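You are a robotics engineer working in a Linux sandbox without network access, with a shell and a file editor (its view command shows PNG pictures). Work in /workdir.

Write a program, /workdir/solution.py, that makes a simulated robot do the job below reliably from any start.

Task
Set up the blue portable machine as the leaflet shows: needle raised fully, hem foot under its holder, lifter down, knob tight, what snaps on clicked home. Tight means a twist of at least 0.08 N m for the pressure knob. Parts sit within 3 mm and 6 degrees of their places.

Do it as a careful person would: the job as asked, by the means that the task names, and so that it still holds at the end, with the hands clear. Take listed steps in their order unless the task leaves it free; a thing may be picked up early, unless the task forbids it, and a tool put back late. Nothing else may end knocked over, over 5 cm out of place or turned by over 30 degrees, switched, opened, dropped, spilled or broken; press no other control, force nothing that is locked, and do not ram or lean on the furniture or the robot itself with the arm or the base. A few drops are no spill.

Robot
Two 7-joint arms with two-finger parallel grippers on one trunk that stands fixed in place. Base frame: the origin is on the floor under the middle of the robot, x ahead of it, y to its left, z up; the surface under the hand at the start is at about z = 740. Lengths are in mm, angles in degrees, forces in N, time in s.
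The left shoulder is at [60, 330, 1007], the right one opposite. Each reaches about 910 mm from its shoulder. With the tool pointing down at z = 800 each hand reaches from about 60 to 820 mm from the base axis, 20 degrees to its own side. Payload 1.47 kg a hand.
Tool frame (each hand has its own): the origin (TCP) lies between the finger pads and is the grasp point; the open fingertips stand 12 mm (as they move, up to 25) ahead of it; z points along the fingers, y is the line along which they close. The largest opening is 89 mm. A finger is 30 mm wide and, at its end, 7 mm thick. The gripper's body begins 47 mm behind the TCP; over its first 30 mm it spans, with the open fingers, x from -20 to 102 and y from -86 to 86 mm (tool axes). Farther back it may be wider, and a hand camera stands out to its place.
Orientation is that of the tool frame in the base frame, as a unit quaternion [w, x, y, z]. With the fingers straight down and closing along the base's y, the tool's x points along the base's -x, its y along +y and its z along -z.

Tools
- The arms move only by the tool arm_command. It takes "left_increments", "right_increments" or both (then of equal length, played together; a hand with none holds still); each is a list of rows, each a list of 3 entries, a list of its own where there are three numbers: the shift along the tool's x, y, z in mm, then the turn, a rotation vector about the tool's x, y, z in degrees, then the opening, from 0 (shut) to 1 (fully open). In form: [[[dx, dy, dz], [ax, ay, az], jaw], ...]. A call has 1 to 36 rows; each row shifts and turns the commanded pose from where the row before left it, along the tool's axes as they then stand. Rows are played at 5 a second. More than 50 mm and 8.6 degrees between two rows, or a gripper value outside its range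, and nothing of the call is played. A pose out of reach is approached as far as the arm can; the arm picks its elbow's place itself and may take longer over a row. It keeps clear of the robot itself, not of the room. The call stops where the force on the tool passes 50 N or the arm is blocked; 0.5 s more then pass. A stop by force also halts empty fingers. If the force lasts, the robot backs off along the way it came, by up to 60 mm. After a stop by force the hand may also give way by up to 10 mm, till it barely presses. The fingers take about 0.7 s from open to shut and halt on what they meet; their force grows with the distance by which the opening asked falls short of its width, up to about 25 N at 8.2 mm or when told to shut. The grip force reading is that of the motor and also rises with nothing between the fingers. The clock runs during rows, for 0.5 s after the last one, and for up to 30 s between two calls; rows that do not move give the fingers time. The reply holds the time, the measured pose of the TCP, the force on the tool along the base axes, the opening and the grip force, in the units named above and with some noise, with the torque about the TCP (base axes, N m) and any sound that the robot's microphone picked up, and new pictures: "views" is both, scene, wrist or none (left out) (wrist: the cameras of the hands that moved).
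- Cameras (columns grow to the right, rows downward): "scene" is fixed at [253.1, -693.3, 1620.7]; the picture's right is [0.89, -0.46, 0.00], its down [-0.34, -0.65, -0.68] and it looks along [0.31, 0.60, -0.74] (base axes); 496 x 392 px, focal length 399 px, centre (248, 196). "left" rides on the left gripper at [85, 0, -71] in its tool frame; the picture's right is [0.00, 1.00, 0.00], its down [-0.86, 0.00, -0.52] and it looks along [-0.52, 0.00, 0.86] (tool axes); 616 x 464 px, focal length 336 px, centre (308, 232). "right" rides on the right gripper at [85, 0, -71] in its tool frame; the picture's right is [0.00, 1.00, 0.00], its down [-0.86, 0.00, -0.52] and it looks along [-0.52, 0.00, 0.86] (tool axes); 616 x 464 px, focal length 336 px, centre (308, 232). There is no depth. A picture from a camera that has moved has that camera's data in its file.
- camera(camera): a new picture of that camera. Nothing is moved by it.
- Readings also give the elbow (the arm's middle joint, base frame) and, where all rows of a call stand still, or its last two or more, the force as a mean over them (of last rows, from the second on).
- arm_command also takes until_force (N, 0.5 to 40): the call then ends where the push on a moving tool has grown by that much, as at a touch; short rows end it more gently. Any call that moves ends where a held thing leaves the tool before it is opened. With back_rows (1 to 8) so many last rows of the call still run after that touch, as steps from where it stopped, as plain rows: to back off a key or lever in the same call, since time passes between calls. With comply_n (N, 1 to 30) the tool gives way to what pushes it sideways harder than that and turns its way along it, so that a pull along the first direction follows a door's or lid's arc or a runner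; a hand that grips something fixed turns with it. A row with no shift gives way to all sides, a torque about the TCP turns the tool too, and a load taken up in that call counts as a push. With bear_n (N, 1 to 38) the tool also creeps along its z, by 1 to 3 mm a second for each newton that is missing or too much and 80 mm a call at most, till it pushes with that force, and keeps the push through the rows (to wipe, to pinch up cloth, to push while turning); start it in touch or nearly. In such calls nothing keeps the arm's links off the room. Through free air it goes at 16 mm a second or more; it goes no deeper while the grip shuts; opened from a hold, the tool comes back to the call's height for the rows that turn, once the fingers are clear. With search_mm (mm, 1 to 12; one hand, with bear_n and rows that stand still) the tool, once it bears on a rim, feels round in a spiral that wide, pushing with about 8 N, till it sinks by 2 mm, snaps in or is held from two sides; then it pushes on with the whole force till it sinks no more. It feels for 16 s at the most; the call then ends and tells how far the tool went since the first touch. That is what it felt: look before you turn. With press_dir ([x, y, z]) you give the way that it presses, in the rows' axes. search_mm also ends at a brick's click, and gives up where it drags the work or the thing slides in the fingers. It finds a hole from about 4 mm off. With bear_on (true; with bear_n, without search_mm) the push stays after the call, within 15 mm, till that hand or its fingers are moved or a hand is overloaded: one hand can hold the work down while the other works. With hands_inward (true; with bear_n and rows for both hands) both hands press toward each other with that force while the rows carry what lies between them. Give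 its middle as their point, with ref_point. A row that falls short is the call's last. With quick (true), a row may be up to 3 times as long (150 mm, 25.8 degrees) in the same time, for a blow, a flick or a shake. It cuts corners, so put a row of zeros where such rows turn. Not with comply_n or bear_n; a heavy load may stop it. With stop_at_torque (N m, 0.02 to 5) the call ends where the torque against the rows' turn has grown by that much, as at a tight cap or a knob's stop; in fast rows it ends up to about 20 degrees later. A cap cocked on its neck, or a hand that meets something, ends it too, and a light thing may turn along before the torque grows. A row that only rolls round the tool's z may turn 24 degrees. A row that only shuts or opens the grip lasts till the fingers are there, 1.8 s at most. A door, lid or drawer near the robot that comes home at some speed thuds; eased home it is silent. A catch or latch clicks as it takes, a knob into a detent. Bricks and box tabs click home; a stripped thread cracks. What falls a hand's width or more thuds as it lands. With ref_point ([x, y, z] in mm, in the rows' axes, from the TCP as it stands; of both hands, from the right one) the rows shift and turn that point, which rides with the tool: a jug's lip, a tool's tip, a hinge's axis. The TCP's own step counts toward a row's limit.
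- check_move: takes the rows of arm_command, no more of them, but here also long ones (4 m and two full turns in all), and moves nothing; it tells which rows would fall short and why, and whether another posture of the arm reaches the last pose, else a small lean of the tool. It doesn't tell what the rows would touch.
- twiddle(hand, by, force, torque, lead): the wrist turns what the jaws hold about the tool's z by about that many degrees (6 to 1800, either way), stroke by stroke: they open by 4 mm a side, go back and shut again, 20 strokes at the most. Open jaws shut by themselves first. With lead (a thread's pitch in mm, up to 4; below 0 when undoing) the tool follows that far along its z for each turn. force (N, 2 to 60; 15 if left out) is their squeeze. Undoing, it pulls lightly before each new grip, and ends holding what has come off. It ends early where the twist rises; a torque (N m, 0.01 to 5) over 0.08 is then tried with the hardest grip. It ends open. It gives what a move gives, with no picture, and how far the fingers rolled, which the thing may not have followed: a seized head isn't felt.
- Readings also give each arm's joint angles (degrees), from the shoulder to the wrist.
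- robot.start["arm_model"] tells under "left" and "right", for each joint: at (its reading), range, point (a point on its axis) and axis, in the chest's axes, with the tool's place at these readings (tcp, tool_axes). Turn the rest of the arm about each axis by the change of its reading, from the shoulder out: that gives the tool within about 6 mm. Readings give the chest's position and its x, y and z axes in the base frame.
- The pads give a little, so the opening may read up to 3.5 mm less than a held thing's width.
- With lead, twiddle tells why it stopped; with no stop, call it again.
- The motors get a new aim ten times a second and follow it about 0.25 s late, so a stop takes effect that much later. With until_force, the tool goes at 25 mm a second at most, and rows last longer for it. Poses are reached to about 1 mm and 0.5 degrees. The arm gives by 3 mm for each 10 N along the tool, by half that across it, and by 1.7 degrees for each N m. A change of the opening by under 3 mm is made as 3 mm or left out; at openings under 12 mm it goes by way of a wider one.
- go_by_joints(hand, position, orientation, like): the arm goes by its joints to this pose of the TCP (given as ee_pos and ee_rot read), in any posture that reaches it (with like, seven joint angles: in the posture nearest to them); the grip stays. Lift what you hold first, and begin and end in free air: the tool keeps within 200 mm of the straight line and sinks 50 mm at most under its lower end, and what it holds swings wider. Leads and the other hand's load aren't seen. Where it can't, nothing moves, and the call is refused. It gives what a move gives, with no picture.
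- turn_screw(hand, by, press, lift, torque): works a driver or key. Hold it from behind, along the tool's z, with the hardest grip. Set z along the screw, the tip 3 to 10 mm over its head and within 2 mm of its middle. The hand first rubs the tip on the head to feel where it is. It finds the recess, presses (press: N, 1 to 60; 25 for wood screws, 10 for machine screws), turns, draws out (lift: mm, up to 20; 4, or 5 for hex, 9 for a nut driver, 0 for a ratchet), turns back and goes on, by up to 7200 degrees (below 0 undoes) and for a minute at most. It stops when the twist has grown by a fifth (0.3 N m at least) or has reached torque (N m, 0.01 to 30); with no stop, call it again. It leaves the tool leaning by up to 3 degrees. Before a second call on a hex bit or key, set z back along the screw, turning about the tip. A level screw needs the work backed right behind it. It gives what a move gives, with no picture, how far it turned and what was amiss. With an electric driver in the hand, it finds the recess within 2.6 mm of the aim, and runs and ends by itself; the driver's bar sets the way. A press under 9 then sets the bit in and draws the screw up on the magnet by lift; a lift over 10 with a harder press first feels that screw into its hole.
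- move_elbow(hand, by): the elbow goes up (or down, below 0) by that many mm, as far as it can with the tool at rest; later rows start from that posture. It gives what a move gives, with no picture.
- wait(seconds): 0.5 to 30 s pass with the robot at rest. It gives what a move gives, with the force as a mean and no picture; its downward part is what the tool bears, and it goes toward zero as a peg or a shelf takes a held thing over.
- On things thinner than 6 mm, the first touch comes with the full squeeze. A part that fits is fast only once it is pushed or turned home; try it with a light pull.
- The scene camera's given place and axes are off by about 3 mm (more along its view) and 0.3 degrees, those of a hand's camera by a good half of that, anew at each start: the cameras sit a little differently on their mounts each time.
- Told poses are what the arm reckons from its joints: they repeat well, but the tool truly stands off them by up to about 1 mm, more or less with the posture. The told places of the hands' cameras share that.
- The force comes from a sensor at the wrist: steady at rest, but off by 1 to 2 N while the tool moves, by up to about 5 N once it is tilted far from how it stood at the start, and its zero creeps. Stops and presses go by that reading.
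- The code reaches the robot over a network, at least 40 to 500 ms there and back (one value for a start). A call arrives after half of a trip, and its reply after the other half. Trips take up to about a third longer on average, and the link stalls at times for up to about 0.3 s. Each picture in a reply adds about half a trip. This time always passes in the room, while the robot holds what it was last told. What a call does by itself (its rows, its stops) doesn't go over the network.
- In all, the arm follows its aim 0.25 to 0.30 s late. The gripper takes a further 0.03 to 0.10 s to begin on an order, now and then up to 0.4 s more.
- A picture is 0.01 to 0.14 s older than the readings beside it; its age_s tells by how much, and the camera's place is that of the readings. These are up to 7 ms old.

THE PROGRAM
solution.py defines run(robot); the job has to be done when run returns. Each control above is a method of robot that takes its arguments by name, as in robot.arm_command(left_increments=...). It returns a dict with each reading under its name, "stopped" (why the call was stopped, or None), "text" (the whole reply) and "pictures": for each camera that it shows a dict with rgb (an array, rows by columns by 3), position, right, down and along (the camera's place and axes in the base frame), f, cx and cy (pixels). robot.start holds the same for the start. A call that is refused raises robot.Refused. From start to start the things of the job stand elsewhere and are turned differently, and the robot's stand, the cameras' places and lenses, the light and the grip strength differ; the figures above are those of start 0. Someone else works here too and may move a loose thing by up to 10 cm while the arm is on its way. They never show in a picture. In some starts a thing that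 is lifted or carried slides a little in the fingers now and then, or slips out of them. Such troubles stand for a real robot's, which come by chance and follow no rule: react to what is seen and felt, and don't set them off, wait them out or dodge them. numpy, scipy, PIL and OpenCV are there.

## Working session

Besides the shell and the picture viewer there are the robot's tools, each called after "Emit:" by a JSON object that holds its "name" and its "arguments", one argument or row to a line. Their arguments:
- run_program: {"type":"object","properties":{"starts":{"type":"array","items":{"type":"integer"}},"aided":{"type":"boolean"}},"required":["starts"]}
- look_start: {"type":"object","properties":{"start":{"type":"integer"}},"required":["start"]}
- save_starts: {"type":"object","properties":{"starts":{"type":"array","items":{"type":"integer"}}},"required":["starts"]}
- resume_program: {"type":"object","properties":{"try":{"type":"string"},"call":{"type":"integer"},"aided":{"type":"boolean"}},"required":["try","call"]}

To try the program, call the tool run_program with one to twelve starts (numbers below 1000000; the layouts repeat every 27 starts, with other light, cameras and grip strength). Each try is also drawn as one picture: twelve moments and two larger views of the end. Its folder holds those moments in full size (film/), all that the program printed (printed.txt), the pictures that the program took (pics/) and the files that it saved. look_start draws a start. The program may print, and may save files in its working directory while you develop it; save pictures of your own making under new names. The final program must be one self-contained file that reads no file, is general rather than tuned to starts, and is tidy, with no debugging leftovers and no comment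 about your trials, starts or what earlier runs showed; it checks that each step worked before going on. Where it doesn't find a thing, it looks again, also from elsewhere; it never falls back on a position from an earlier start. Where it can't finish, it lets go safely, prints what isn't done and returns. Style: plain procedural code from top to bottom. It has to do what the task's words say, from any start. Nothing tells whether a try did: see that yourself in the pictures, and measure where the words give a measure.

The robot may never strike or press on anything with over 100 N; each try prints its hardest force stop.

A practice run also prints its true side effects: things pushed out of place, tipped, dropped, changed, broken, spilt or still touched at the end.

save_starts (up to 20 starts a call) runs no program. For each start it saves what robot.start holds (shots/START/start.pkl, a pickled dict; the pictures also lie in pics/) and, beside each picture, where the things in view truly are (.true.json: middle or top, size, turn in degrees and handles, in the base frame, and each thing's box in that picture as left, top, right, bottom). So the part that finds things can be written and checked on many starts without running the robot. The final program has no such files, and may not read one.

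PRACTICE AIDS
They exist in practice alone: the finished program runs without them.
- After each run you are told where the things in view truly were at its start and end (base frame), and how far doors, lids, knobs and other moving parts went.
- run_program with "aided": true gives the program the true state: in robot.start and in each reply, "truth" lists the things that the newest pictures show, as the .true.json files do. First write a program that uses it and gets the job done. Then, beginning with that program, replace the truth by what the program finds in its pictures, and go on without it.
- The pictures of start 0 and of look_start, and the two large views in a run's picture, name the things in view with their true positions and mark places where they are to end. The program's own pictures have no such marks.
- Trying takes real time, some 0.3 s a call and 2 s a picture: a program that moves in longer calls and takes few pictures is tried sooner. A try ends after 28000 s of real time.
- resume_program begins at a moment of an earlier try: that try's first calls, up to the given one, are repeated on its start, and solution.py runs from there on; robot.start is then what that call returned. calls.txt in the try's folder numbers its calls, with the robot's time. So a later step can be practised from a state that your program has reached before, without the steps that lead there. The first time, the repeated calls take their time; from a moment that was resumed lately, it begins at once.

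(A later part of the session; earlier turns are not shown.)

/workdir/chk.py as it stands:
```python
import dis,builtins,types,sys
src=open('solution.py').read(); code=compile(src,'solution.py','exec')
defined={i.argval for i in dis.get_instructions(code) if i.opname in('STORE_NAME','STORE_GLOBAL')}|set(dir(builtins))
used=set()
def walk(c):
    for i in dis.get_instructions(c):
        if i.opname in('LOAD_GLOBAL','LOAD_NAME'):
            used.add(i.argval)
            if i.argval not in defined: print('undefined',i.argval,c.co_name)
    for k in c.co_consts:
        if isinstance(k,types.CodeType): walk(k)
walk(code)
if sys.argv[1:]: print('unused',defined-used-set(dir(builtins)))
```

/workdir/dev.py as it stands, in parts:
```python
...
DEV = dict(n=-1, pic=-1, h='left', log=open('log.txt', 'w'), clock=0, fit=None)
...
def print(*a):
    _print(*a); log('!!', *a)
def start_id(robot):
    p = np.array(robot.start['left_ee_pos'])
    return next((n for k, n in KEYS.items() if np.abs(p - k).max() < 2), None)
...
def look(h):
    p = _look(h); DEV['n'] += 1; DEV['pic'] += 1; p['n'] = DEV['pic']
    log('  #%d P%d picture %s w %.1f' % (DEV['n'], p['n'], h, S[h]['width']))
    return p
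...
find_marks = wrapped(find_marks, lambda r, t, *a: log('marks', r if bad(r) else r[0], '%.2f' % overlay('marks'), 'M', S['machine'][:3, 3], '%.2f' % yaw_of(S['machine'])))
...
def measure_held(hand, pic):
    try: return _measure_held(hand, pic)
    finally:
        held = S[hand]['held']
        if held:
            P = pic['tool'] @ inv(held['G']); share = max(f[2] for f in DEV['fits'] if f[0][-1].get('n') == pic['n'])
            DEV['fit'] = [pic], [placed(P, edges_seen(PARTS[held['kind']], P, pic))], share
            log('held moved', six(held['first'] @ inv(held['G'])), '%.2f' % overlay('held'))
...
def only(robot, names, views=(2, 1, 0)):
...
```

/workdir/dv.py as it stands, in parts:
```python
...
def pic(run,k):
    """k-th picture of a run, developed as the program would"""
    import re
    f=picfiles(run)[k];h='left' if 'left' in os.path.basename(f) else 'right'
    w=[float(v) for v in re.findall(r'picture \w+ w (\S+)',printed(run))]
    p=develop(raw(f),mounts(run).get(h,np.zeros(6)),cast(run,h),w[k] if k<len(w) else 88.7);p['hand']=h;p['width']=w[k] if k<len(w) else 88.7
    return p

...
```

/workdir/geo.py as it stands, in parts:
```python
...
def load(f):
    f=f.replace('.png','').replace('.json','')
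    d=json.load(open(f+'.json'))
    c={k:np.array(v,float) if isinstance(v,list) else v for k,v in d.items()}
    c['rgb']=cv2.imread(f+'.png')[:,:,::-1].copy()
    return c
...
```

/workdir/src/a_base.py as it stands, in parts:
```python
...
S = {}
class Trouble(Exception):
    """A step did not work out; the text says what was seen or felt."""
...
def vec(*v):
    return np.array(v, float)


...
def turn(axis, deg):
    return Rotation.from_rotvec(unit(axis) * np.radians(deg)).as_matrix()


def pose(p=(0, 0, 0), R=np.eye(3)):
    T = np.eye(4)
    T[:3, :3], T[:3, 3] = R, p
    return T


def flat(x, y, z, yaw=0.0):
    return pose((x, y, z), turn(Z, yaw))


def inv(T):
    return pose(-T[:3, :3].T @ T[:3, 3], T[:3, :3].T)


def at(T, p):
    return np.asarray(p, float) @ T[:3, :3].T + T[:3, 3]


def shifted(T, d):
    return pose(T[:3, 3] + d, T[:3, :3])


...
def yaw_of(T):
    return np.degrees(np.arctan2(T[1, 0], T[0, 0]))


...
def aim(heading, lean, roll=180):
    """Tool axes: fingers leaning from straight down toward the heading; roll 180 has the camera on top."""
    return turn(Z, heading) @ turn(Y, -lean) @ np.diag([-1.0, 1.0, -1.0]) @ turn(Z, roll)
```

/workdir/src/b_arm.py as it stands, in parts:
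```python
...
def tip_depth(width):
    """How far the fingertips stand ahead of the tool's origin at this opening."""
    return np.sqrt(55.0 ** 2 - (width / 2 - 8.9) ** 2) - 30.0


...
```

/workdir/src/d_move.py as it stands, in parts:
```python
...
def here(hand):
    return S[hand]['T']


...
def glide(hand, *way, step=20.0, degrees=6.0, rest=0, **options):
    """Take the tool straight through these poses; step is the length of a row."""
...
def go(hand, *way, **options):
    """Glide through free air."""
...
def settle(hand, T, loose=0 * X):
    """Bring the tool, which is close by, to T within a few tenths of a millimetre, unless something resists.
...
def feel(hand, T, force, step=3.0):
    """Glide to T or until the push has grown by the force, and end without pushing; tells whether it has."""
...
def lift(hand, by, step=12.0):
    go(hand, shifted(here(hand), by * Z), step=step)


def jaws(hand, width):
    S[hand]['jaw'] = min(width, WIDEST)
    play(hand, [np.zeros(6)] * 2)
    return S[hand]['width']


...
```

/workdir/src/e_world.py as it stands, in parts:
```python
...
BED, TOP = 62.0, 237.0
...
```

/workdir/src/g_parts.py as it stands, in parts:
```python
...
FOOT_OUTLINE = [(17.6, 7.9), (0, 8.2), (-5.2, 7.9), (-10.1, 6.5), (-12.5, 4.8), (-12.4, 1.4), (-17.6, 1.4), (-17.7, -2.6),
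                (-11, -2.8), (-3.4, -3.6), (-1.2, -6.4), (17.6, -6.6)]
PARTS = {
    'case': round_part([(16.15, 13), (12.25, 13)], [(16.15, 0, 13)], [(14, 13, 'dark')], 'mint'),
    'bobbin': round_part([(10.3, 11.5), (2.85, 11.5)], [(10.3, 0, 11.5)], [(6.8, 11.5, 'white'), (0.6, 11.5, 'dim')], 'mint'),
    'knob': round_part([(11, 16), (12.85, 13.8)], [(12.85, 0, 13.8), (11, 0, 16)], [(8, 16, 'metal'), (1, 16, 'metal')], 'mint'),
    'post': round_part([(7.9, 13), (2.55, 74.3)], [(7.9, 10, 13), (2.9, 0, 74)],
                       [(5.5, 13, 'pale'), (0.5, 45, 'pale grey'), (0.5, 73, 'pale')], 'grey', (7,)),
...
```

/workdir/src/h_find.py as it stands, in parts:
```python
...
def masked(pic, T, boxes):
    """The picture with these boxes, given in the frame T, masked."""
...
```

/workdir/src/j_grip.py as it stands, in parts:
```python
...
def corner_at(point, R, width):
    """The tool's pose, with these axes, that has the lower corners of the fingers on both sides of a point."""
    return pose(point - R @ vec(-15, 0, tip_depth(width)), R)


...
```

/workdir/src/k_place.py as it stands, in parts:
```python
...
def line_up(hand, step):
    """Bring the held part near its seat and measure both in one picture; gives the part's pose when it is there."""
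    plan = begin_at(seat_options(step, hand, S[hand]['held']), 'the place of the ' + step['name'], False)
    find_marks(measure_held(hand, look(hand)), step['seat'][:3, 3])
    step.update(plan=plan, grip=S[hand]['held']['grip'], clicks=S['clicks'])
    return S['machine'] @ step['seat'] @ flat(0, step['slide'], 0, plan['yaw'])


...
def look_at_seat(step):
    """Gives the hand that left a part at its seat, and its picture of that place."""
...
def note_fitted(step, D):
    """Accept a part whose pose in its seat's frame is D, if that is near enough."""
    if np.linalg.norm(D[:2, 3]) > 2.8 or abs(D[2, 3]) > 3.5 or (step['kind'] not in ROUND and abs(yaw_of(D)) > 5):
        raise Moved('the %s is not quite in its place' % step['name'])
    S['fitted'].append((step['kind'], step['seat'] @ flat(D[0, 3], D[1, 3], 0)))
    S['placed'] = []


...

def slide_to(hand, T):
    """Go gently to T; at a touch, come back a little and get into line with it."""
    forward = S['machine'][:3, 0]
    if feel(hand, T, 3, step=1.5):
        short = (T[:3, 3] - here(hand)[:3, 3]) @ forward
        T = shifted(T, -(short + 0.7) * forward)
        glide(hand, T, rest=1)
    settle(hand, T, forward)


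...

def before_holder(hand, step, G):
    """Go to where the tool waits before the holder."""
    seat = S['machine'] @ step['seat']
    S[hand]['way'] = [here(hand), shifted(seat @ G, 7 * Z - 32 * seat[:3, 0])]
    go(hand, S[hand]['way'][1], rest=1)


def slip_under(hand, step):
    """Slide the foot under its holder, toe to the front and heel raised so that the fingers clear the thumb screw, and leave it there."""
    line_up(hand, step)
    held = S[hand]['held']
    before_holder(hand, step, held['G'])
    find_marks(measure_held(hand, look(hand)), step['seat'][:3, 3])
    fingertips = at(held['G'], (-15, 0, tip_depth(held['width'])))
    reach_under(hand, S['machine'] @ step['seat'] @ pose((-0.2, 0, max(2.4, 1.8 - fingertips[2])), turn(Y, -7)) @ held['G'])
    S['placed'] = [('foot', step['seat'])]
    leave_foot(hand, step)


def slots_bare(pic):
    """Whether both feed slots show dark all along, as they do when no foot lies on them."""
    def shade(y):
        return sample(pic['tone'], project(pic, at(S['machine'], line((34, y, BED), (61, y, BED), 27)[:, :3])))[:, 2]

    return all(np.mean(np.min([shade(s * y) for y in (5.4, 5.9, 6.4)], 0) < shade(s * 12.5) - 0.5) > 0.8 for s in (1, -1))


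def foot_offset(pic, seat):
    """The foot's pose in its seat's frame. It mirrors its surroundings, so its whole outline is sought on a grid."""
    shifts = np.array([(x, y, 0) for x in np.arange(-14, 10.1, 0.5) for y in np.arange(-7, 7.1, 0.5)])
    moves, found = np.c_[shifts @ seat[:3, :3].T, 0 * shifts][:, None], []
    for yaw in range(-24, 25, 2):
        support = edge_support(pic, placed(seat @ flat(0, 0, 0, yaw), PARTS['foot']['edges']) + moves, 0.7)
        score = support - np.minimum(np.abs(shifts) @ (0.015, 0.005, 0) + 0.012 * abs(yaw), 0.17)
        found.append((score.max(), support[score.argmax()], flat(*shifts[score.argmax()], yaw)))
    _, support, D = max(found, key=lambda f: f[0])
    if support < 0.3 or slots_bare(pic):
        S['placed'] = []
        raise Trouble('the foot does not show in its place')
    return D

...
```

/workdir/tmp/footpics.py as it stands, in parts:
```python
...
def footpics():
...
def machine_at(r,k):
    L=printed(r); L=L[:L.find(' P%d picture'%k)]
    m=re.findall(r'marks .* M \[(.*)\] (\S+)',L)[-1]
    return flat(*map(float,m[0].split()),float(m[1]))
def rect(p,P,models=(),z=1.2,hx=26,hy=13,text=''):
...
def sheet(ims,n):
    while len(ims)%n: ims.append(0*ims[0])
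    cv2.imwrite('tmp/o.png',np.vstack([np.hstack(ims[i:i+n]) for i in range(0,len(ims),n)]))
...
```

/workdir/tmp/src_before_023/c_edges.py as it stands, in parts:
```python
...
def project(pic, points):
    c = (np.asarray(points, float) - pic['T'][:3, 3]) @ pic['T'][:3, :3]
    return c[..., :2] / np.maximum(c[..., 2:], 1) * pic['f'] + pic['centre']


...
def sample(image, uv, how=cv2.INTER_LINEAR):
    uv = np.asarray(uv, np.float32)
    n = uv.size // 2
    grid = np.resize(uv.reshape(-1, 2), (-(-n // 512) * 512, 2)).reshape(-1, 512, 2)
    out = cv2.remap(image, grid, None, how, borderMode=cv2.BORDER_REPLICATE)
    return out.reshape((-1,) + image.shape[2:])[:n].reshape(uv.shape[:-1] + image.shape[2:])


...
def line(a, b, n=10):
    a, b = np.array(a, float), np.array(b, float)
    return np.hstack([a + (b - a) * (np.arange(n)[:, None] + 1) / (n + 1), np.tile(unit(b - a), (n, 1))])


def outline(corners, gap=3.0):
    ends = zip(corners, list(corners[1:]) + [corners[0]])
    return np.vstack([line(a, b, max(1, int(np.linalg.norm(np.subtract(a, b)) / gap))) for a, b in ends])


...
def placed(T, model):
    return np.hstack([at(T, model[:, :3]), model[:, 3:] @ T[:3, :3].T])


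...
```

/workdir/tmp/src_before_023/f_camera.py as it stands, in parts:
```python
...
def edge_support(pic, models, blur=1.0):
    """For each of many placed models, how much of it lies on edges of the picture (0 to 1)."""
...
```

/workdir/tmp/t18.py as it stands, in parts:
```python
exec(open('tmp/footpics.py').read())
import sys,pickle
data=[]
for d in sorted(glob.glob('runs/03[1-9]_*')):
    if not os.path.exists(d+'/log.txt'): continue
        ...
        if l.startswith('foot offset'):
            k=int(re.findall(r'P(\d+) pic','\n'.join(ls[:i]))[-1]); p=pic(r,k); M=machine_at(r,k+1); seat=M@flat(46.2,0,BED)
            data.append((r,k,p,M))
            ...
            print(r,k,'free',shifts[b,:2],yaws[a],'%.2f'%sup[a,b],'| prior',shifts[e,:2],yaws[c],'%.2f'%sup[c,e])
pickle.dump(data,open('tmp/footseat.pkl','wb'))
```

```bash
cd /workdir; sed -i "s/runs\/03\[1-9\]_/runs\/03[2-9]_/" tmp/t18.py; python3 - <<'E'
s=open('/workdir/tmp/t18.py').read()
s=s.replace("p=pic(r,k); M=machine_at(r,k+1);","p=pic(r,k); m=re.findall(r'marks .* M \\[(.*)\\] (\\S+)','\\n'.join(ls[:i]))[-1]; M=flat(*map(float,m[0].split()),float(m[1]));")
open('/workdir/tmp/t18.py','w').write(s)
E
python3 tmp/t18.py
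```

```text
32.0 94 free [ 0. -1.] 0 0.56 | prior [ 0. -1.] 0 0.56
32.14 96 free [0.  2.5] 2 0.55 | prior [0.  2.5] 2 0.55
32.14 97 free [8.5 1. ] 22 0.41 | prior [-1.  0.] 0 0.36
32.16 97 free [0.5 1. ] -2 0.63 | prior [0.5 1. ] 0 0.62
32.8 107 free [0.5 2. ] 4 0.59 | prior [0.5 1.5] 0 0.59
32.8 108 free [1.  2.5] 2 0.65 | prior [0.5 2. ] 0 0.63
32.8 109 free [0.5 2.5] 2 0.66 | prior [0.5 2.5] 2 0.66
33.1 94 free [-1.5  0. ] 0 0.57 | prior [-1.  0.] 0 0.57
33.10 93 free [0. 0.] -2 0.48 | prior [0. 0.] 0 0.46
33.13 92 free [-1.5 -0.5] 2 0.57 | prior [-1.  -0.5] 0 0.55
33.15 93 free [-0.5  0.5] 2 0.47 | prior [-1.   0.5] 0 0.45
33.17 104 free [-0.5  0.5] -2 0.60 | prior [-0.5  0.5] 0 0.59
33.2 90 free [-2.   0.5] 2 0.57 | prior [-2.   0.5] 0 0.57
33.3 107 free [-1.  0.] 0 0.59 | prior [-1.  0.] 0 0.59
33.8 94 free [-2.5  0.5] 0 0.49 | prior [-2.   0.5] 0 0.48
34.11 89 free [0. 0.] -4 0.55 | prior [0. 0.] 0 0.52
34.17 99 free [-0.5  0.5] 0 0.66 | prior [-0.5  0.5] 0 0.66
34.18 93 free [-3.   0.5] 0 0.56 | prior [-3.   0.5] 0 0.56
34.18 94 free [ 2.  -7.5] 20 0.50 | prior [ 1.5 -3. ] 0 0.39
34.18 95 free [-1.5 -1. ] 0 0.49 | prior [-1.5 -1. ] 0 0.49
34.19 96 free [-1.5 -0.5] 4 0.50 | prior [-0.5 -1. ] 0 0.48
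34.27 101 free [0. 0.] 0 0.60 | prior [0. 0.] 0 0.60
34.33 97 free [-1.5  0.5] 0 0.61 | prior [-1.5  0.5] 0 0.61
34.34 92 free [-1.   0.5] 2 0.55 | prior [-1.   0.5] 0 0.55
34.9 96 free [-1.5  0.5] 0 0.58 | prior [-1.5  0.5] 0 0.58
36.17 13 free [0. 0.] 0 0.60 | prior [0. 0.] 0 0.60
36.18 14 free [1. 0.] 0 0.55 | prior [1. 0.] 0 0.55
36.31 13 free [-1.  -1.5] 0 0.61 | prior [-1.  -1.5] 0 0.61
36.31 14 free [-3. -1.] 0 0.55 | prior [-0.5 -1. ] 0 0.52
36.31 26 free [1. 0.] -2 0.51 | prior [1.  0.5] 0 0.51
36.33 13 free [ 0.  -0.5] 2 0.53 | prior [ 0.  -0.5] 2 0.53
36.8 13 free [ 1.  -1.5] 2 0.53 | prior [ 1.  -1.5] 0 0.52
36.8 14 free [ 2.5 -2.5] 12 0.55 | prior [ 2.  -2.5] 10 0.55
36.8 15 free [ 3.  -5.5] 22 0.47 | prior [ 3.  -3.5] 0 0.45
37.1 13 free [1. 1.] 0 0.61 | prior [1. 1.] 0 0.61
37.10 13 free [-0.5  3. ] 2 0.57 | prior [-0.5  2.5] 0 0.56
37.18 14 free [ 1.5 -3. ] 2 0.56 | prior [ 0.5 -2.5] 0 0.56
37.2 14 free [ 1. -2.] 0 0.63 | prior [ 1. -2.] 0 0.63
37.4 13 free [-3.  0.] 2 0.57 | prior [-3.  0.] 2 0.57
37.6 13 free [ 0. -1.] 10 0.57 | prior [ 0. -1.] 8 0.56
```

```bash
cd /workdir; cat > tmp/t19.py <<'E'
exec(open('tmp/footpics.py').read())
data=pickle.load(open('tmp/footseat.pkl','rb'))
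ims=[]
for r,k,p,M in data:
    im=rect(p,M@flat(46.2,0,BED),hx=27,hy=14,text='')
    im=cv2.resize(im,(140,270),interpolation=cv2.INTER_AREA)
    cv2.putText(im,'%s %d'%(r,k),(2,10),0,0.38,(0,255,255),1)
    for x in (19,-2.2,-17.7): cv2.line(im,(0,int((27-x)*5)),(8,int((27-x)*5)),(0,255,0),1)
    ims.append(im)
sheet(ims,10)
E
python3 tmp/t19.py
```

```text
(no output)
```

View /workdir/tmp/o.png

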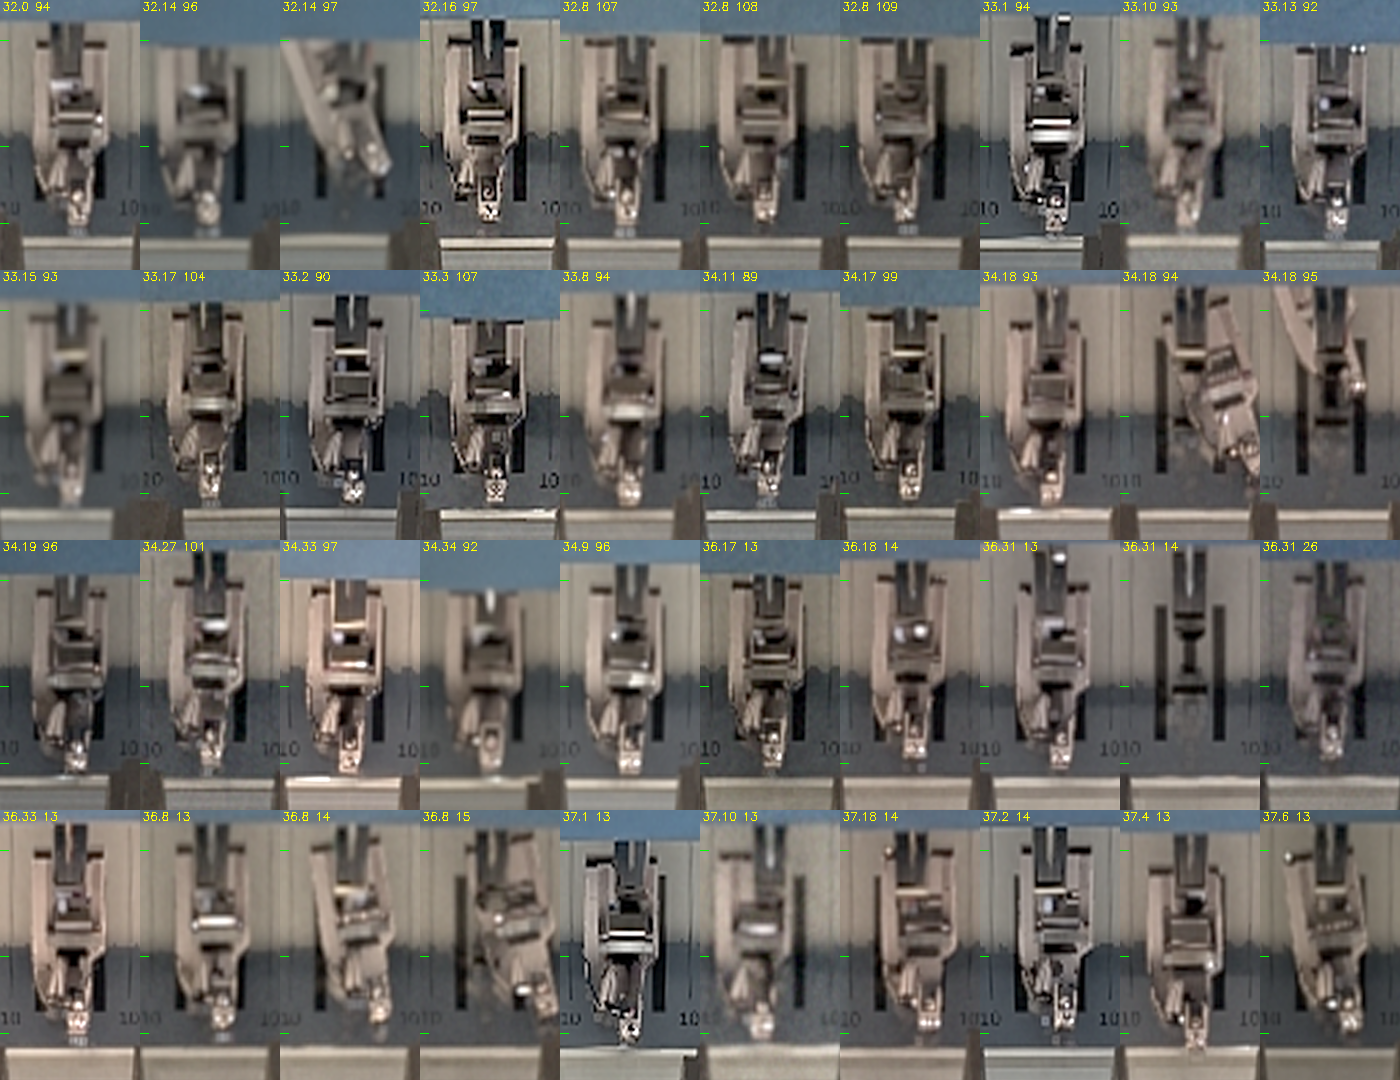

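```bash
cd /workdir; cat > tmp/t20.py <<'E'
exec(open('tmp/footpics.py').read())
data=pickle.load(open('tmp/footseat.pkl','rb'))
ims=[]
xs=np.arange(27,-27,-0.2); ys=np.arange(14,-14,-0.2)
grid=np.stack(np.broadcast_arrays(xs[:,None],ys[None,:],1.2),-1)
for r,k,p,M in data:
    t=sample(p['tone'],project(p,at(M@flat(46.2,0,BED),grid)))[...,0]
    ref=np.median(sample(p['tone'],project(p,at(M,np.vstack([line((52,s*12,BED),(62,s*28,BED),30) for s in (1,-1)])[:,:3])))[:,0])
    im=cv2.applyColorMap(np.clip((t-ref)*600+128,0,255).astype(np.uint8),cv2.COLORMAP_JET)
    cv2.putText(im,'%s %d %.2f'%(r,k,ref),(2,10),0,0.38,(0,0,0),1)
    ims.append(im)
sheet(ims,10)
E
python3 tmp/t20.py
```

```text
(no output)
```

View /workdir/tmp/o.png

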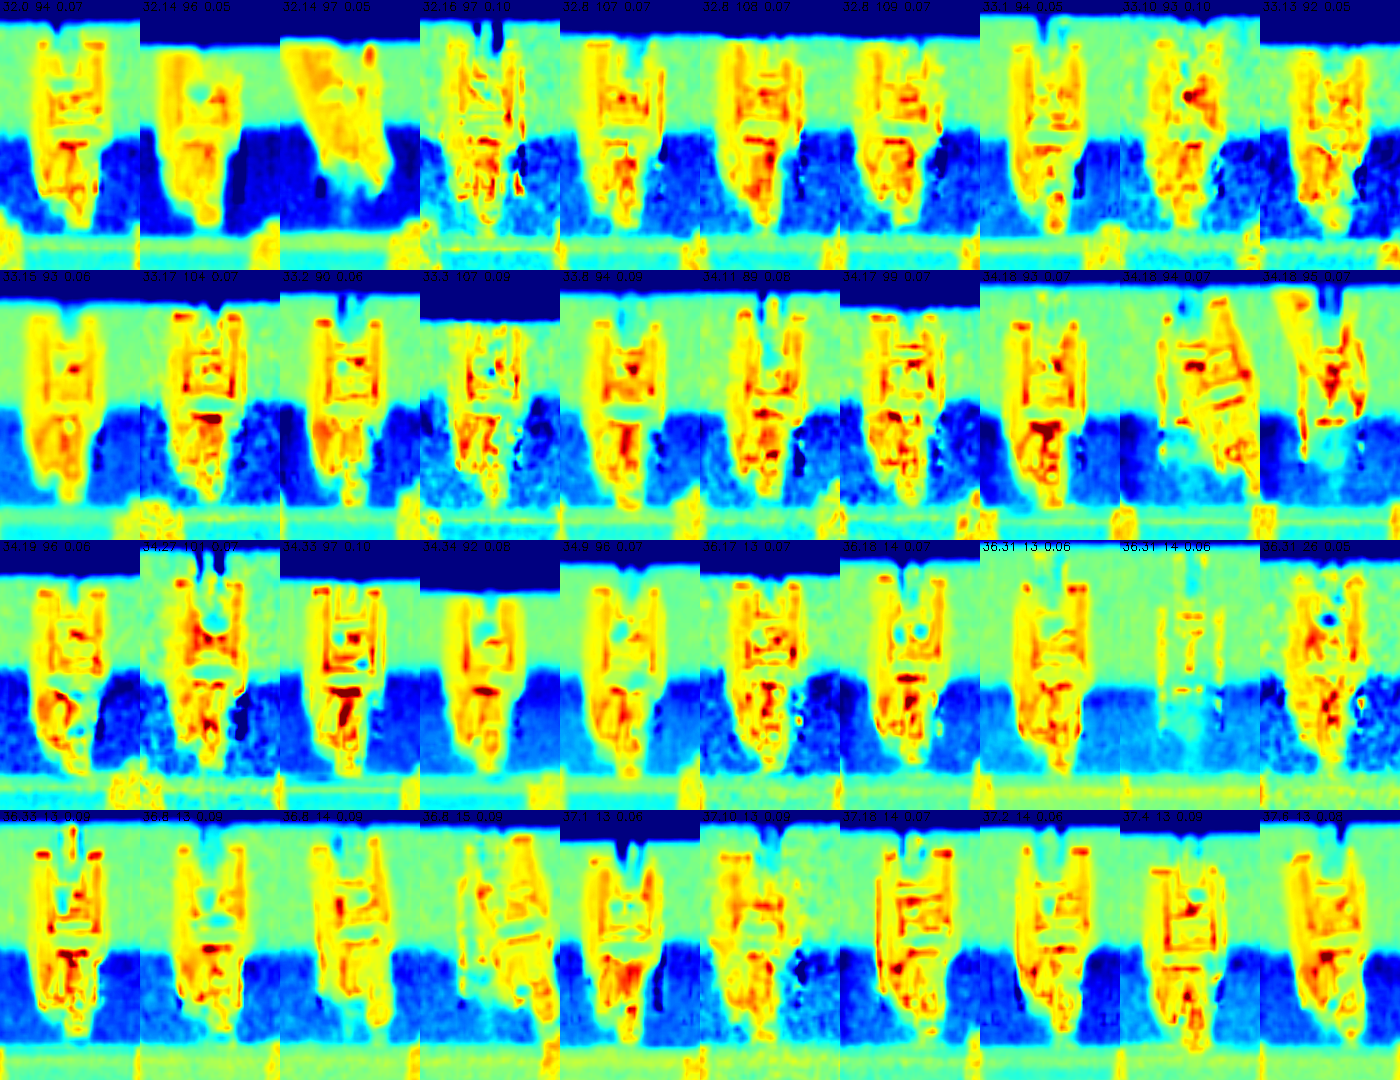

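```bash
cd /workdir; cat > tmp/t21.py <<'E'
exec(open('tmp/footpics.py').read())
import time
data=pickle.load(open('tmp/footseat.pkl','rb'))
def foot_offset(pic, seat):
    plate = np.median(sample(pic['tone'], project(pic, at(seat, [(x, y, 0) for x in range(6, 17, 2) for y in (-24, -20, -16, 16, 20, 24)])))[:, 0])
    warm = np.clip((pic['tone'][..., 0] - plate) / 0.05, 0, 1)
    rim = outline([(x, y, 1.2) for x, y in FOOT_OUTLINE], 1.5)
    inner, outer = (rim[:, :3] + s * np.cross(Z, rim[:, 3:]) for s in (1.0, -1.2))
    shifts = np.array([(x, y, 0) for x in np.arange(-14, 10.1, 0.5) for y in np.arange(-9, 9.1, 0.5)])
    moves, found = (shifts @ seat[:3, :3].T)[:, None], []
    for yaw in range(-30, 31, 2):
        P = seat @ flat(0, 0, 0, yaw)
        colour = np.mean(sample(warm, project(pic, at(P, inner) + moves)) - sample(warm, project(pic, at(P, outer) + moves)), 1)
        near = np.argsort(-colour)[:60]
        support = edge_support(pic, placed(P, PARTS['foot']['edges']) + np.concatenate([moves[near], 0 * moves[near]], -1), 0.7)
        score = colour[near] + support - 0.004 * abs(yaw)
        k = score.argmax()
        found.append((score[k], colour[near[k]], support[k], shifts[near[k]], yaw, colour.max(), shifts[colour.argmax()]))
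    return max(found, key=lambda f: f[0]), max(found, key=lambda f: f[5])
ims=[]
for r,k,p,M in data:
    t=time.time(); seat=M@flat(46.2,0,BED)
    a,b=foot_offset(p,seat)
    print(r,k,a[3][:2],a[4],'col %.2f edge %.2f'%a[1:3],'| colour only',b[6][:2],b[4],'%.2f'%b[5],'%.1fs'%(time.time()-t))
    im=rect(p,seat,[placed(seat@flat(*a[3],a[4]),PARTS['foot']['edges'])],hx=27,hy=14)
    im=cv2.resize(im,(140,270),interpolation=cv2.INTER_AREA); cv2.putText(im,'%s %d'%(r,k),(2,10),0,0.38,(0,255,255),1); ims.append(im)
sheet(ims,10)
E
python3 tmp/t21.py
```

```text
32.0 94 [ 0. -1.] 0 col 0.62 edge 0.56 | colour only [-1. -1.] 2 0.64 0.6s
32.14 96 [0.  1.5] 2 col 0.61 edge 0.52 | colour only [-1.   1.5] 2 0.65 0.5s
32.14 97 [ 3.5 -0.5] 22 col 0.37 edge 0.39 | colour only [4. 0.] 26 0.41 0.6s
32.16 97 [0.5 1. ] 0 col 0.50 edge 0.62 | colour only [0.5 1. ] 0 0.50 0.6s
32.8 107 [0.5 1.5] 0 col 0.53 edge 0.59 | colour only [0.5 0.5] -4 0.55 0.6s
32.8 108 [0.5 2. ] 0 col 0.63 edge 0.63 | colour only [0. 2.] 0 0.64 0.5s
32.8 109 [0.5 2. ] 2 col 0.59 edge 0.60 | colour only [0.5 2. ] 2 0.59 0.5s
33.1 94 [-1.5  0. ] 0 col 0.73 edge 0.57 | colour only [-1.5  0. ] 0 0.73 0.6s
33.10 93 [-0.5  0.5] -2 col 0.60 edge 0.47 | colour only [-1.   0.5] -4 0.63 0.5s
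33.13 92 [-1.  -0.5] -2 col 0.69 edge 0.55 | colour only [-1.5 -0.5] -2 0.70 0.6s
33.15 93 [-1.   0.5] 0 col 0.68 edge 0.45 | colour only [-0.5  0.5] 0 0.69 0.6s
33.17 104 [-0.5  0.5] -2 col 0.63 edge 0.60 | colour only [1.  0.5] -2 0.67 0.7s
33.2 90 [-2.  0.] -2 col 0.67 edge 0.57 | colour only [-1.5  0. ] -2 0.68 0.6s
33.3 107 [-1.5  0. ] 0 col 0.60 edge 0.59 | colour only [-1.5  0. ] -2 0.62 0.6s
33.8 94 [-2.5  0.5] -2 col 0.59 edge 0.47 | colour only [-3.   0.5] -2 0.60 0.6s
34.11 89 [0. 0.] -4 col 0.68 edge 0.55 | colour only [-0.5  0. ] -4 0.70 0.6s
34.17 99 [-0.5  0.5] 0 col 0.60 edge 0.66 | colour only [0.5 0.5] 0 0.65 0.6s
34.18 93 [-3.   0.5] 0 col 0.65 edge 0.56 | colour only [-2.   0.5] 0 0.67 0.6s
34.18 94 [ 2.  -7.5] 20 col 0.48 edge 0.50 | colour only [-0.5 -8. ] 18 0.63 0.6s
34.18 95 [-1.5 -1. ] 0 col 0.36 edge 0.49 | colour only [ 7.  -1.5] 16 0.43 0.6s
34.19 96 [-2.5 -0.5] 0 col 0.61 edge 0.47 | colour only [-0.5  0. ] -4 0.63 0.6s
34.27 101 [0. 0.] -2 col 0.61 edge 0.58 | colour only [-1.  0.] -2 0.62 0.5s
34.33 97 [0.  0.5] 0 col 0.65 edge 0.56 | colour only [-0.5  0.5] -2 0.67 0.6s
34.34 92 [-1.5  0.5] 0 col 0.68 edge 0.53 | colour only [-2.   0.5] -2 0.73 0.6s
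34.9 96 [-1.5  0.5] 0 col 0.59 edge 0.58 | colour only [0.  0.5] -2 0.64 0.6s
36.17 13 [0. 0.] 0 col 0.65 edge 0.60 | colour only [1.5 0. ] 0 0.65 0.6s
36.18 14 [ 1.  -0.5] -2 col 0.59 edge 0.51 | colour only [-0.5 -0.5] -2 0.65 0.6s
36.31 13 [-1.  -1.5] 0 col 0.60 edge 0.61 | colour only [-2.5 -1.5] 2 0.66 0.6s
36.31 14 [-3. -1.] 2 col 0.31 edge 0.54 | colour only [-3. -1.] 2 0.31 0.7s
36.31 26 [1. 0.] -2 col 0.57 edge 0.51 | colour only [-0.5  0. ] -2 0.64 0.7s
36.33 13 [ 0.  -0.5] 2 col 0.57 edge 0.53 | colour only [ 0.  -0.5] 2 0.57 0.7s
36.8 13 [ 1.  -1.5] 2 col 0.54 edge 0.53 | colour only [ 0.  -1.5] 2 0.60 0.7s
36.8 14 [ 2.  -2.5] 10 col 0.63 edge 0.55 | colour only [ 2.  -2.5] 10 0.63 0.7s
36.8 15 [ 4.  -6.5] 14 col 0.61 edge 0.46 | colour only [ 1. -7.] 14 0.62 0.7s
37.1 13 [-1.  1.] 0 col 0.64 edge 0.60 | colour only [0.5 0.5] 0 0.64 0.7s
37.10 13 [0. 3.] 2 col 0.53 edge 0.55 | colour only [0.5 3. ] 4 0.53 0.7s
37.18 14 [-0.5 -2. ] 2 col 0.45 edge 0.51 | colour only [ 1.5 -1. ] -4 0.50 0.6s
37.2 14 [ 1. -2.] 0 col 0.66 edge 0.63 | colour only [ 0. -2.] 0 0.66 0.7s
37.4 13 [-2.  0.] 2 col 0.66 edge 0.50 | colour only [-1.  0.] 2 0.66 0.7s
37.6 13 [ 0. -1.] 8 col 0.47 edge 0.56 | colour only [-3.  -1.5] 10 0.58 0.7s
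```

View /workdir/tmp/o.png

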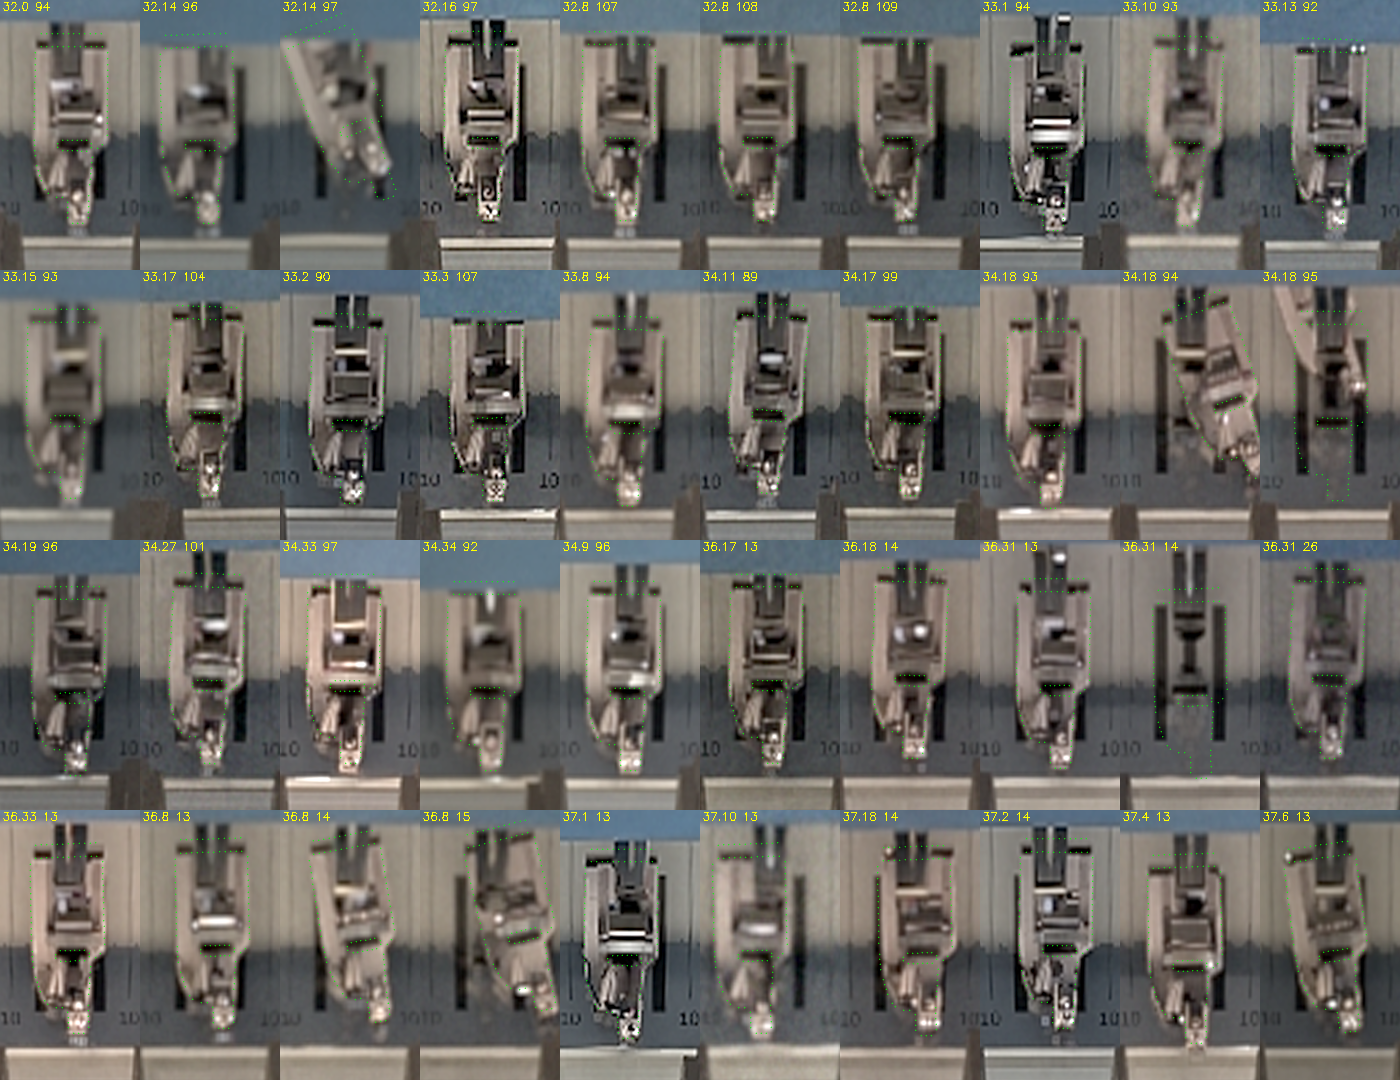

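```bash
cd /workdir; cat > tmp/t21.py <<'E'
exec(open('tmp/footpics.py').read())
import time
data=pickle.load(open('tmp/footseat.pkl','rb'))
def foot_offset(pic, seat):
    plate = at(seat, [(x, y, 0) for x in range(6, 17, 2) for y in (-24, -20, -16, 16, 20, 24)])
    warm = np.clip((pic['tone'][..., 0] - np.median(sample(pic['tone'], project(pic, plate))[:, 0])) / 0.05, 0, 1)
    rim = outline([(x, y, 1.2) for x, y in FOOT_OUTLINE], 2)
    inner, core, outer = (rim[:, :3] + s * np.cross(Z, rim[:, 3:]) for s in (0.9, 2.5, -1.2))
    bars = np.array([(-2.2, y, 1.2) for y in (-2, -1, 0, 1, 2)] + [(18.4, y, 1.9) for y in (-5.5, -4.5, 5, 6, 7)])
    shifts = np.array([(x, y, 0) for x in np.arange(-14, 10.1, 0.5) for y in np.arange(-9, 9.1, 0.5)])
    moves, found = (shifts @ seat[:3, :3].T)[:, None], []
    for yaw in range(-30, 31, 2):
        P = seat @ flat(0, 0, 0, yaw)
        def seen(image, points):
            return sample(image, project(pic, at(P, points) + moves))
        colour = seen(warm, np.vstack([inner, core])).mean(1) - seen(warm, outer).mean(1)
        shade = [seen(pic['tone'], bars + d * X)[..., 2] for d in (0, -1.8, 1.8)]
        dark = np.tanh((shade[1] + shade[2]) / 2 - shade[0]).mean(1)
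        support = edge_support(pic, placed(P, PARTS['foot']['edges']) + np.concatenate([moves, 0 * moves], -1), 0.7)
        score = colour + support + 0.4 * dark - 0.004 * abs(yaw)
        k = score.argmax()
        found.append((score[k], colour[k], support[k], shifts[k], yaw, dark[k]))
    return max(found, key=lambda f: f[0])
ims=[]
for r,k,p,M in data:
    t=time.time(); seat=M@flat(46.2,0,BED)
    a=foot_offset(p,seat)
    print(r,k,a[3][:2],a[4],'col %.2f edge %.2f'%a[1:3],'%.2f'%a[5],'%.1fs'%(time.time()-t))
E
python3 tmp/t21.py
```

```text
32.0 94 [ 0. -1.] 2 col 0.66 edge 0.55 0.47 2.0s
32.14 96 [0.  1.5] 2 col 0.65 edge 0.52 0.28 1.9s
32.14 97 [ 3.5 -0.5] 22 col 0.40 edge 0.39 -0.00 1.9s
32.16 97 [0.5 1. ] -2 col 0.55 edge 0.63 0.49 1.9s
32.8 107 [0.5 1.5] 0 col 0.50 edge 0.59 0.45 1.9s
32.8 108 [0.5 2. ] 0 col 0.64 edge 0.63 0.43 1.9s
32.8 109 [0.5 2. ] 0 col 0.56 edge 0.61 0.43 2.1s
33.1 94 [-1.5  0. ] 0 col 0.74 edge 0.57 0.73 2.2s
33.10 93 [0.  0.5] -2 col 0.60 edge 0.47 0.40 2.0s
33.13 92 [-1.  -0.5] 0 col 0.71 edge 0.55 0.43 2.0s
33.15 93 [-1.   0.5] 0 col 0.70 edge 0.45 0.32 2.0s
33.17 104 [-0.5  0.5] -2 col 0.63 edge 0.60 0.62 2.0s
33.2 90 [-2.  0.] -2 col 0.69 edge 0.57 0.72 2.1s
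33.3 107 [-1.5 -0.5] 0 col 0.64 edge 0.58 0.50 2.0s
33.8 94 [-2.5  0.5] -2 col 0.59 edge 0.47 0.55 2.0s
34.11 89 [0. 0.] -4 col 0.68 edge 0.55 0.42 2.1s
34.17 99 [-1.   0.5] 0 col 0.59 edge 0.65 0.67 2.1s
34.18 93 [-3.   0.5] 0 col 0.66 edge 0.56 0.56 2.0s
34.18 94 [ 2.  -7.5] 20 col 0.48 edge 0.50 0.38 2.0s
34.18 95 [-1.5 -1. ] 0 col 0.36 edge 0.49 0.31 1.9s
34.19 96 [-2.  -0.5] 0 col 0.64 edge 0.47 0.42 2.0s
34.27 101 [0. 0.] -2 col 0.61 edge 0.58 0.51 2.0s
34.33 97 [-1.5  0.5] -2 col 0.64 edge 0.58 0.61 2.0s
34.34 92 [-1.5  0.5] 0 col 0.73 edge 0.53 0.39 2.0s
34.9 96 [-1.5  0.5] -2 col 0.62 edge 0.56 0.61 2.0s
36.17 13 [-0.5  0. ] 0 col 0.65 edge 0.60 0.59 1.9s
36.18 14 [ 1.  -0.5] -2 col 0.60 edge 0.51 0.37 2.0s
36.31 13 [-1.  -1.5] 0 col 0.60 edge 0.61 0.44 1.9s
36.31 14 [-0.5 -1. ] 0 col 0.19 edge 0.52 0.41 2.0s
36.31 26 [1. 0.] -2 col 0.59 edge 0.51 0.39 2.2s
36.33 13 [ 0.  -0.5] 2 col 0.55 edge 0.53 0.54 2.1s
36.8 13 [ 1.  -1.5] 2 col 0.57 edge 0.53 0.43 2.0s
36.8 14 [ 2.  -2.5] 10 col 0.62 edge 0.55 0.36 1.9s
36.8 15 [ 3.5 -6.5] 16 col 0.54 edge 0.47 0.33 1.9s
37.1 13 [-1.5  1. ] 0 col 0.68 edge 0.57 0.51 2.0s
37.10 13 [0. 3.] 2 col 0.55 edge 0.55 0.39 2.0s
37.18 14 [ 0.5 -2. ] 2 col 0.43 edge 0.54 0.27 1.8s
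37.2 14 [ 1. -2.] 0 col 0.65 edge 0.63 0.42 1.9s
37.4 13 [-3.  0.] 2 col 0.60 edge 0.57 0.43 2.0s
37.6 13 [ 0. -1.] 8 col 0.46 edge 0.56 0.33 2.0s
```

```bash
cd /workdir; cat tmp/ed.py; python3 - <<'E'
import sys; sys.path.insert(0,'tmp')
s=open('src/k_place.py').read()
i=s.index('def slide_to(hand, T):')
s=s[:i]+'''def before_holder(hand, step, G):
    """Go to where the tool waits before the holder."""
    seat = S['machine'] @ step['seat']
    S[hand]['way'] = [here(hand), shifted(seat @ G, 7 * Z - 32 * seat[:3, 0])]
    go(hand, S[hand]['way'][1], rest=1)


def reach_under(hand, T):
    """Slide the fingers along the needle plate to T, under the machine's head; at a touch, come back a little and get into line."""
    forward = S['machine'][:3, 0]
    go(hand, shifted(T, -12 * forward), step=8, rest=2)
    if feel(hand, T, 3, step=1.5):
        short = (T[:3, 3] - here(hand)[:3, 3]) @ forward
        if short > 3.5:
            raise Trouble('something is in the way under the holder')
        T = shifted(T, -(short + 0.7) * forward)
        glide(hand, T, rest=1)
    settle(hand, T, forward)


def slip_under(hand, step):
    """Slide the foot under its holder, toe to the front and heel raised so that the fingers clear the thumb screw, and leave it there."""
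    line_up(hand, step)
    held, forward = S[hand]['held'], S['machine'][:3, 0]
    before_holder(hand, step, held['G'])
    find_marks(measure_held(hand, look(hand)), step['seat'][:3, 3])
    fingertips = at(held['G'], (-15, 0, tip_depth(held['width'])))
    reach_under(hand, S['machine'] @ step['seat'] @ pose((-0.2, 0, max(2.4, 1.8 - fingertips[2])), turn(Y, -7)) @ held['G'])
    S['placed'] = [('foot', step['seat'])]
    jaws(hand, held['width'] + 5)
    S[hand]['held'] = None
    go(hand, shifted(here(hand), 3 * Z - 3 * forward), shifted(here(hand), 4 * Z - 15 * forward), S[hand]['way'][1], step=5)
    go(hand, S[hand]['way'][0])


def foot_offset(pic, seat):
    """The foot's pose in its seat's frame, sought on a grid by its outline, its two dark bars and its tone, warmer than the plate's."""
    plate = at(seat, [(x, y, 0) for x in range(6, 17, 2) for y in (-24, -20, -16, 16, 20, 24)])
    warm = np.clip((pic['tone'][..., 0] - np.median(sample(pic['tone'], project(pic, plate))[:, 0])) / 0.05, 0, 1)
    rim = outline([(x, y, 1.2) for x, y in FOOT_OUTLINE], 2)
    inner, core, outer = (rim[:, :3] + s * np.cross(Z, rim[:, 3:]) for s in (0.9, 2.5, -1.2))
    shifts = np.array([(x, y, 0) for x in np.arange(-14, 10.1, 0.5) for y in np.arange(-9, 9.1, 0.5)])
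    moves, found = (shifts @ seat[:3, :3].T)[:, None], []
    for yaw in range(-30, 31, 2):
        P = seat @ flat(0, 0, 0, yaw)
        inside, outside = (sample(warm, project(pic, at(P, p) + moves)).mean(1) for p in (np.vstack([inner, core]), outer))
        bar, before, behind = (sample(pic['tone'], project(pic, at(P, FOOT_BARS + d * X) + moves))[..., 2] for d in (0, -1.8, 1.8))
        score = edge_support(pic, placed(P, PARTS['foot']['edges']) + np.dstack([moves, 0 * moves]), 0.7)
        score += inside - outside + 0.4 * np.tanh((before + behind) / 2 - bar).mean(1) - 0.004 * abs(yaw)
        found.append((score.max(), (inside - outside)[score.argmax()], flat(*shifts[score.argmax()], yaw)))
    _, contrast, D = max(found, key=lambda f: f[0])
    if contrast < 0.39:
        S['placed'] = []
        raise Trouble('the foot does not show in its place')
    return D


def drag_foot(hand, step, D, shift):
    """Set the fingertips on the front of the foot, which lies at D, on both sides of the needle, and draw it along by shift."""
    seat, (x, y, _) = S['machine'] @ step['seat'], at(D, (-6, 0, 0))
    G = corner_at(vec(min(x, -2), np.clip(y, -2, 2) / 2, 0), aim(0, 76), 8)
    S[hand]['jaw'] = 8
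    before_holder(hand, step, G)
    reach_under(hand, shifted(seat @ G, 7 * Z))
    if feel(hand, shifted(here(hand), -9 * Z), 4, step=1.5):
        go(hand, shifted(here(hand), seat[:3, :3] @ shift), step=3, rest=1)
    lift(hand, 7, step=3)
    go(hand, shifted(here(hand), -15 * seat[:3, 0]), S[hand]['way'][0], step=10)


def set_straight(step):
    """Check the foot under its holder and draw it to its place while it lies off; if it lies askew, draw it out to take it anew."""
    for tries_left in range(5, -1, -1):
        hand, pic = look_at_seat(step)
        find_marks(masked(pic, S['machine'] @ step['seat'], [(-24, 24, -11, 11, 0, 5)]), step['seat'][:3, 3], 0.25)
        D = foot_offset(pic, S['machine'] @ step['seat'])
        if np.all(np.abs([D[0, 3] + 0.2, D[1, 3], yaw_of(D)]) < (1.9, 1.2, 4.5)):
            return note_fitted(step, D)
        if not tries_left or abs(yaw_of(D)) > 4.5:
            break
        drag_foot(hand, step, D, -D[:3, 3])
    drag_foot(hand, step, D, -(40 + D[0, 3]) * X)
    S.update(placed=[], lost=step['seat'][:3, 3] - 40 * X)
    raise Trouble('the foot lay askew under its holder')
'''
open('src/k_place.py','w').write(s)
s=open('src/g_parts.py').read()
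s=s.replace("PARTS = {\n","FOOT_BARS = np.array([(-2.2, y, 1.2) for y in (-2, -1, 0, 1, 2)] + [(18.4, y, 1.9) for y in (-5.5, -4.5, 5, 6, 7)])\nPARTS = {\n",1)
open('src/g_parts.py','w').write(s)
E
cat > x12.py <<'E'

OFFS = [(0, 2.7, 0), (0, -2.7, 0), (-4.0, 0, 0), (0, -1.0, 10), (-3, 2.0, 0), (0, 1, -10)]
STARTS = {1: 0, 2: 1, 10: 2, 4: 3, 6: 4, 18: 5}
_reach_under = reach_under
def reach_under(hand, T):
    seat = S['machine'] @ flat(46.2, 0, BED); x, y, a = DEV.pop('off', (0, 0, 0))
    _reach_under(hand, seat @ flat(x, y, 0, a) @ inv(seat) @ T)
def run(robot):
    global TRIES
    TRIES = 4
    DEV['off'] = OFFS[STARTS[start_id(robot)]]
    only(robot, ['hook cover'] * (DEV['off'][2] != 0) + ['raise_needle', 'hem foot', 'lower_lifter'], (0,))
E
python3 build.py dev.py x12.py; python3 chk.py
```

```text
import re,sys
def sub(f,a,b,n=1):
    p='/workdir/src/'+f if not f.startswith('/') else f; s=open(p).read()
    assert s.count(a)>=1,(f,a)
    assert n!=1 or s.count(a)==1,(f,a,s.count(a))
    open(p,'w').write(s.replace(a,b))
def func(f,name,new):
    """replace a whole top-level function"""
    p='/workdir/src/'+f; s=open(p).read()
    m=re.search(r'^def %s\(.*?(?=^\S|\Z)'%name,s,re.S|re.M)
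    assert m,(f,name)
    tail=re.search(r'\n*\Z',m.group(0)).group(0)
    open(p,'w').write(s[:m.start()]+(new.strip('\n')+tail if new.strip() else '')+s[m.end():])
```

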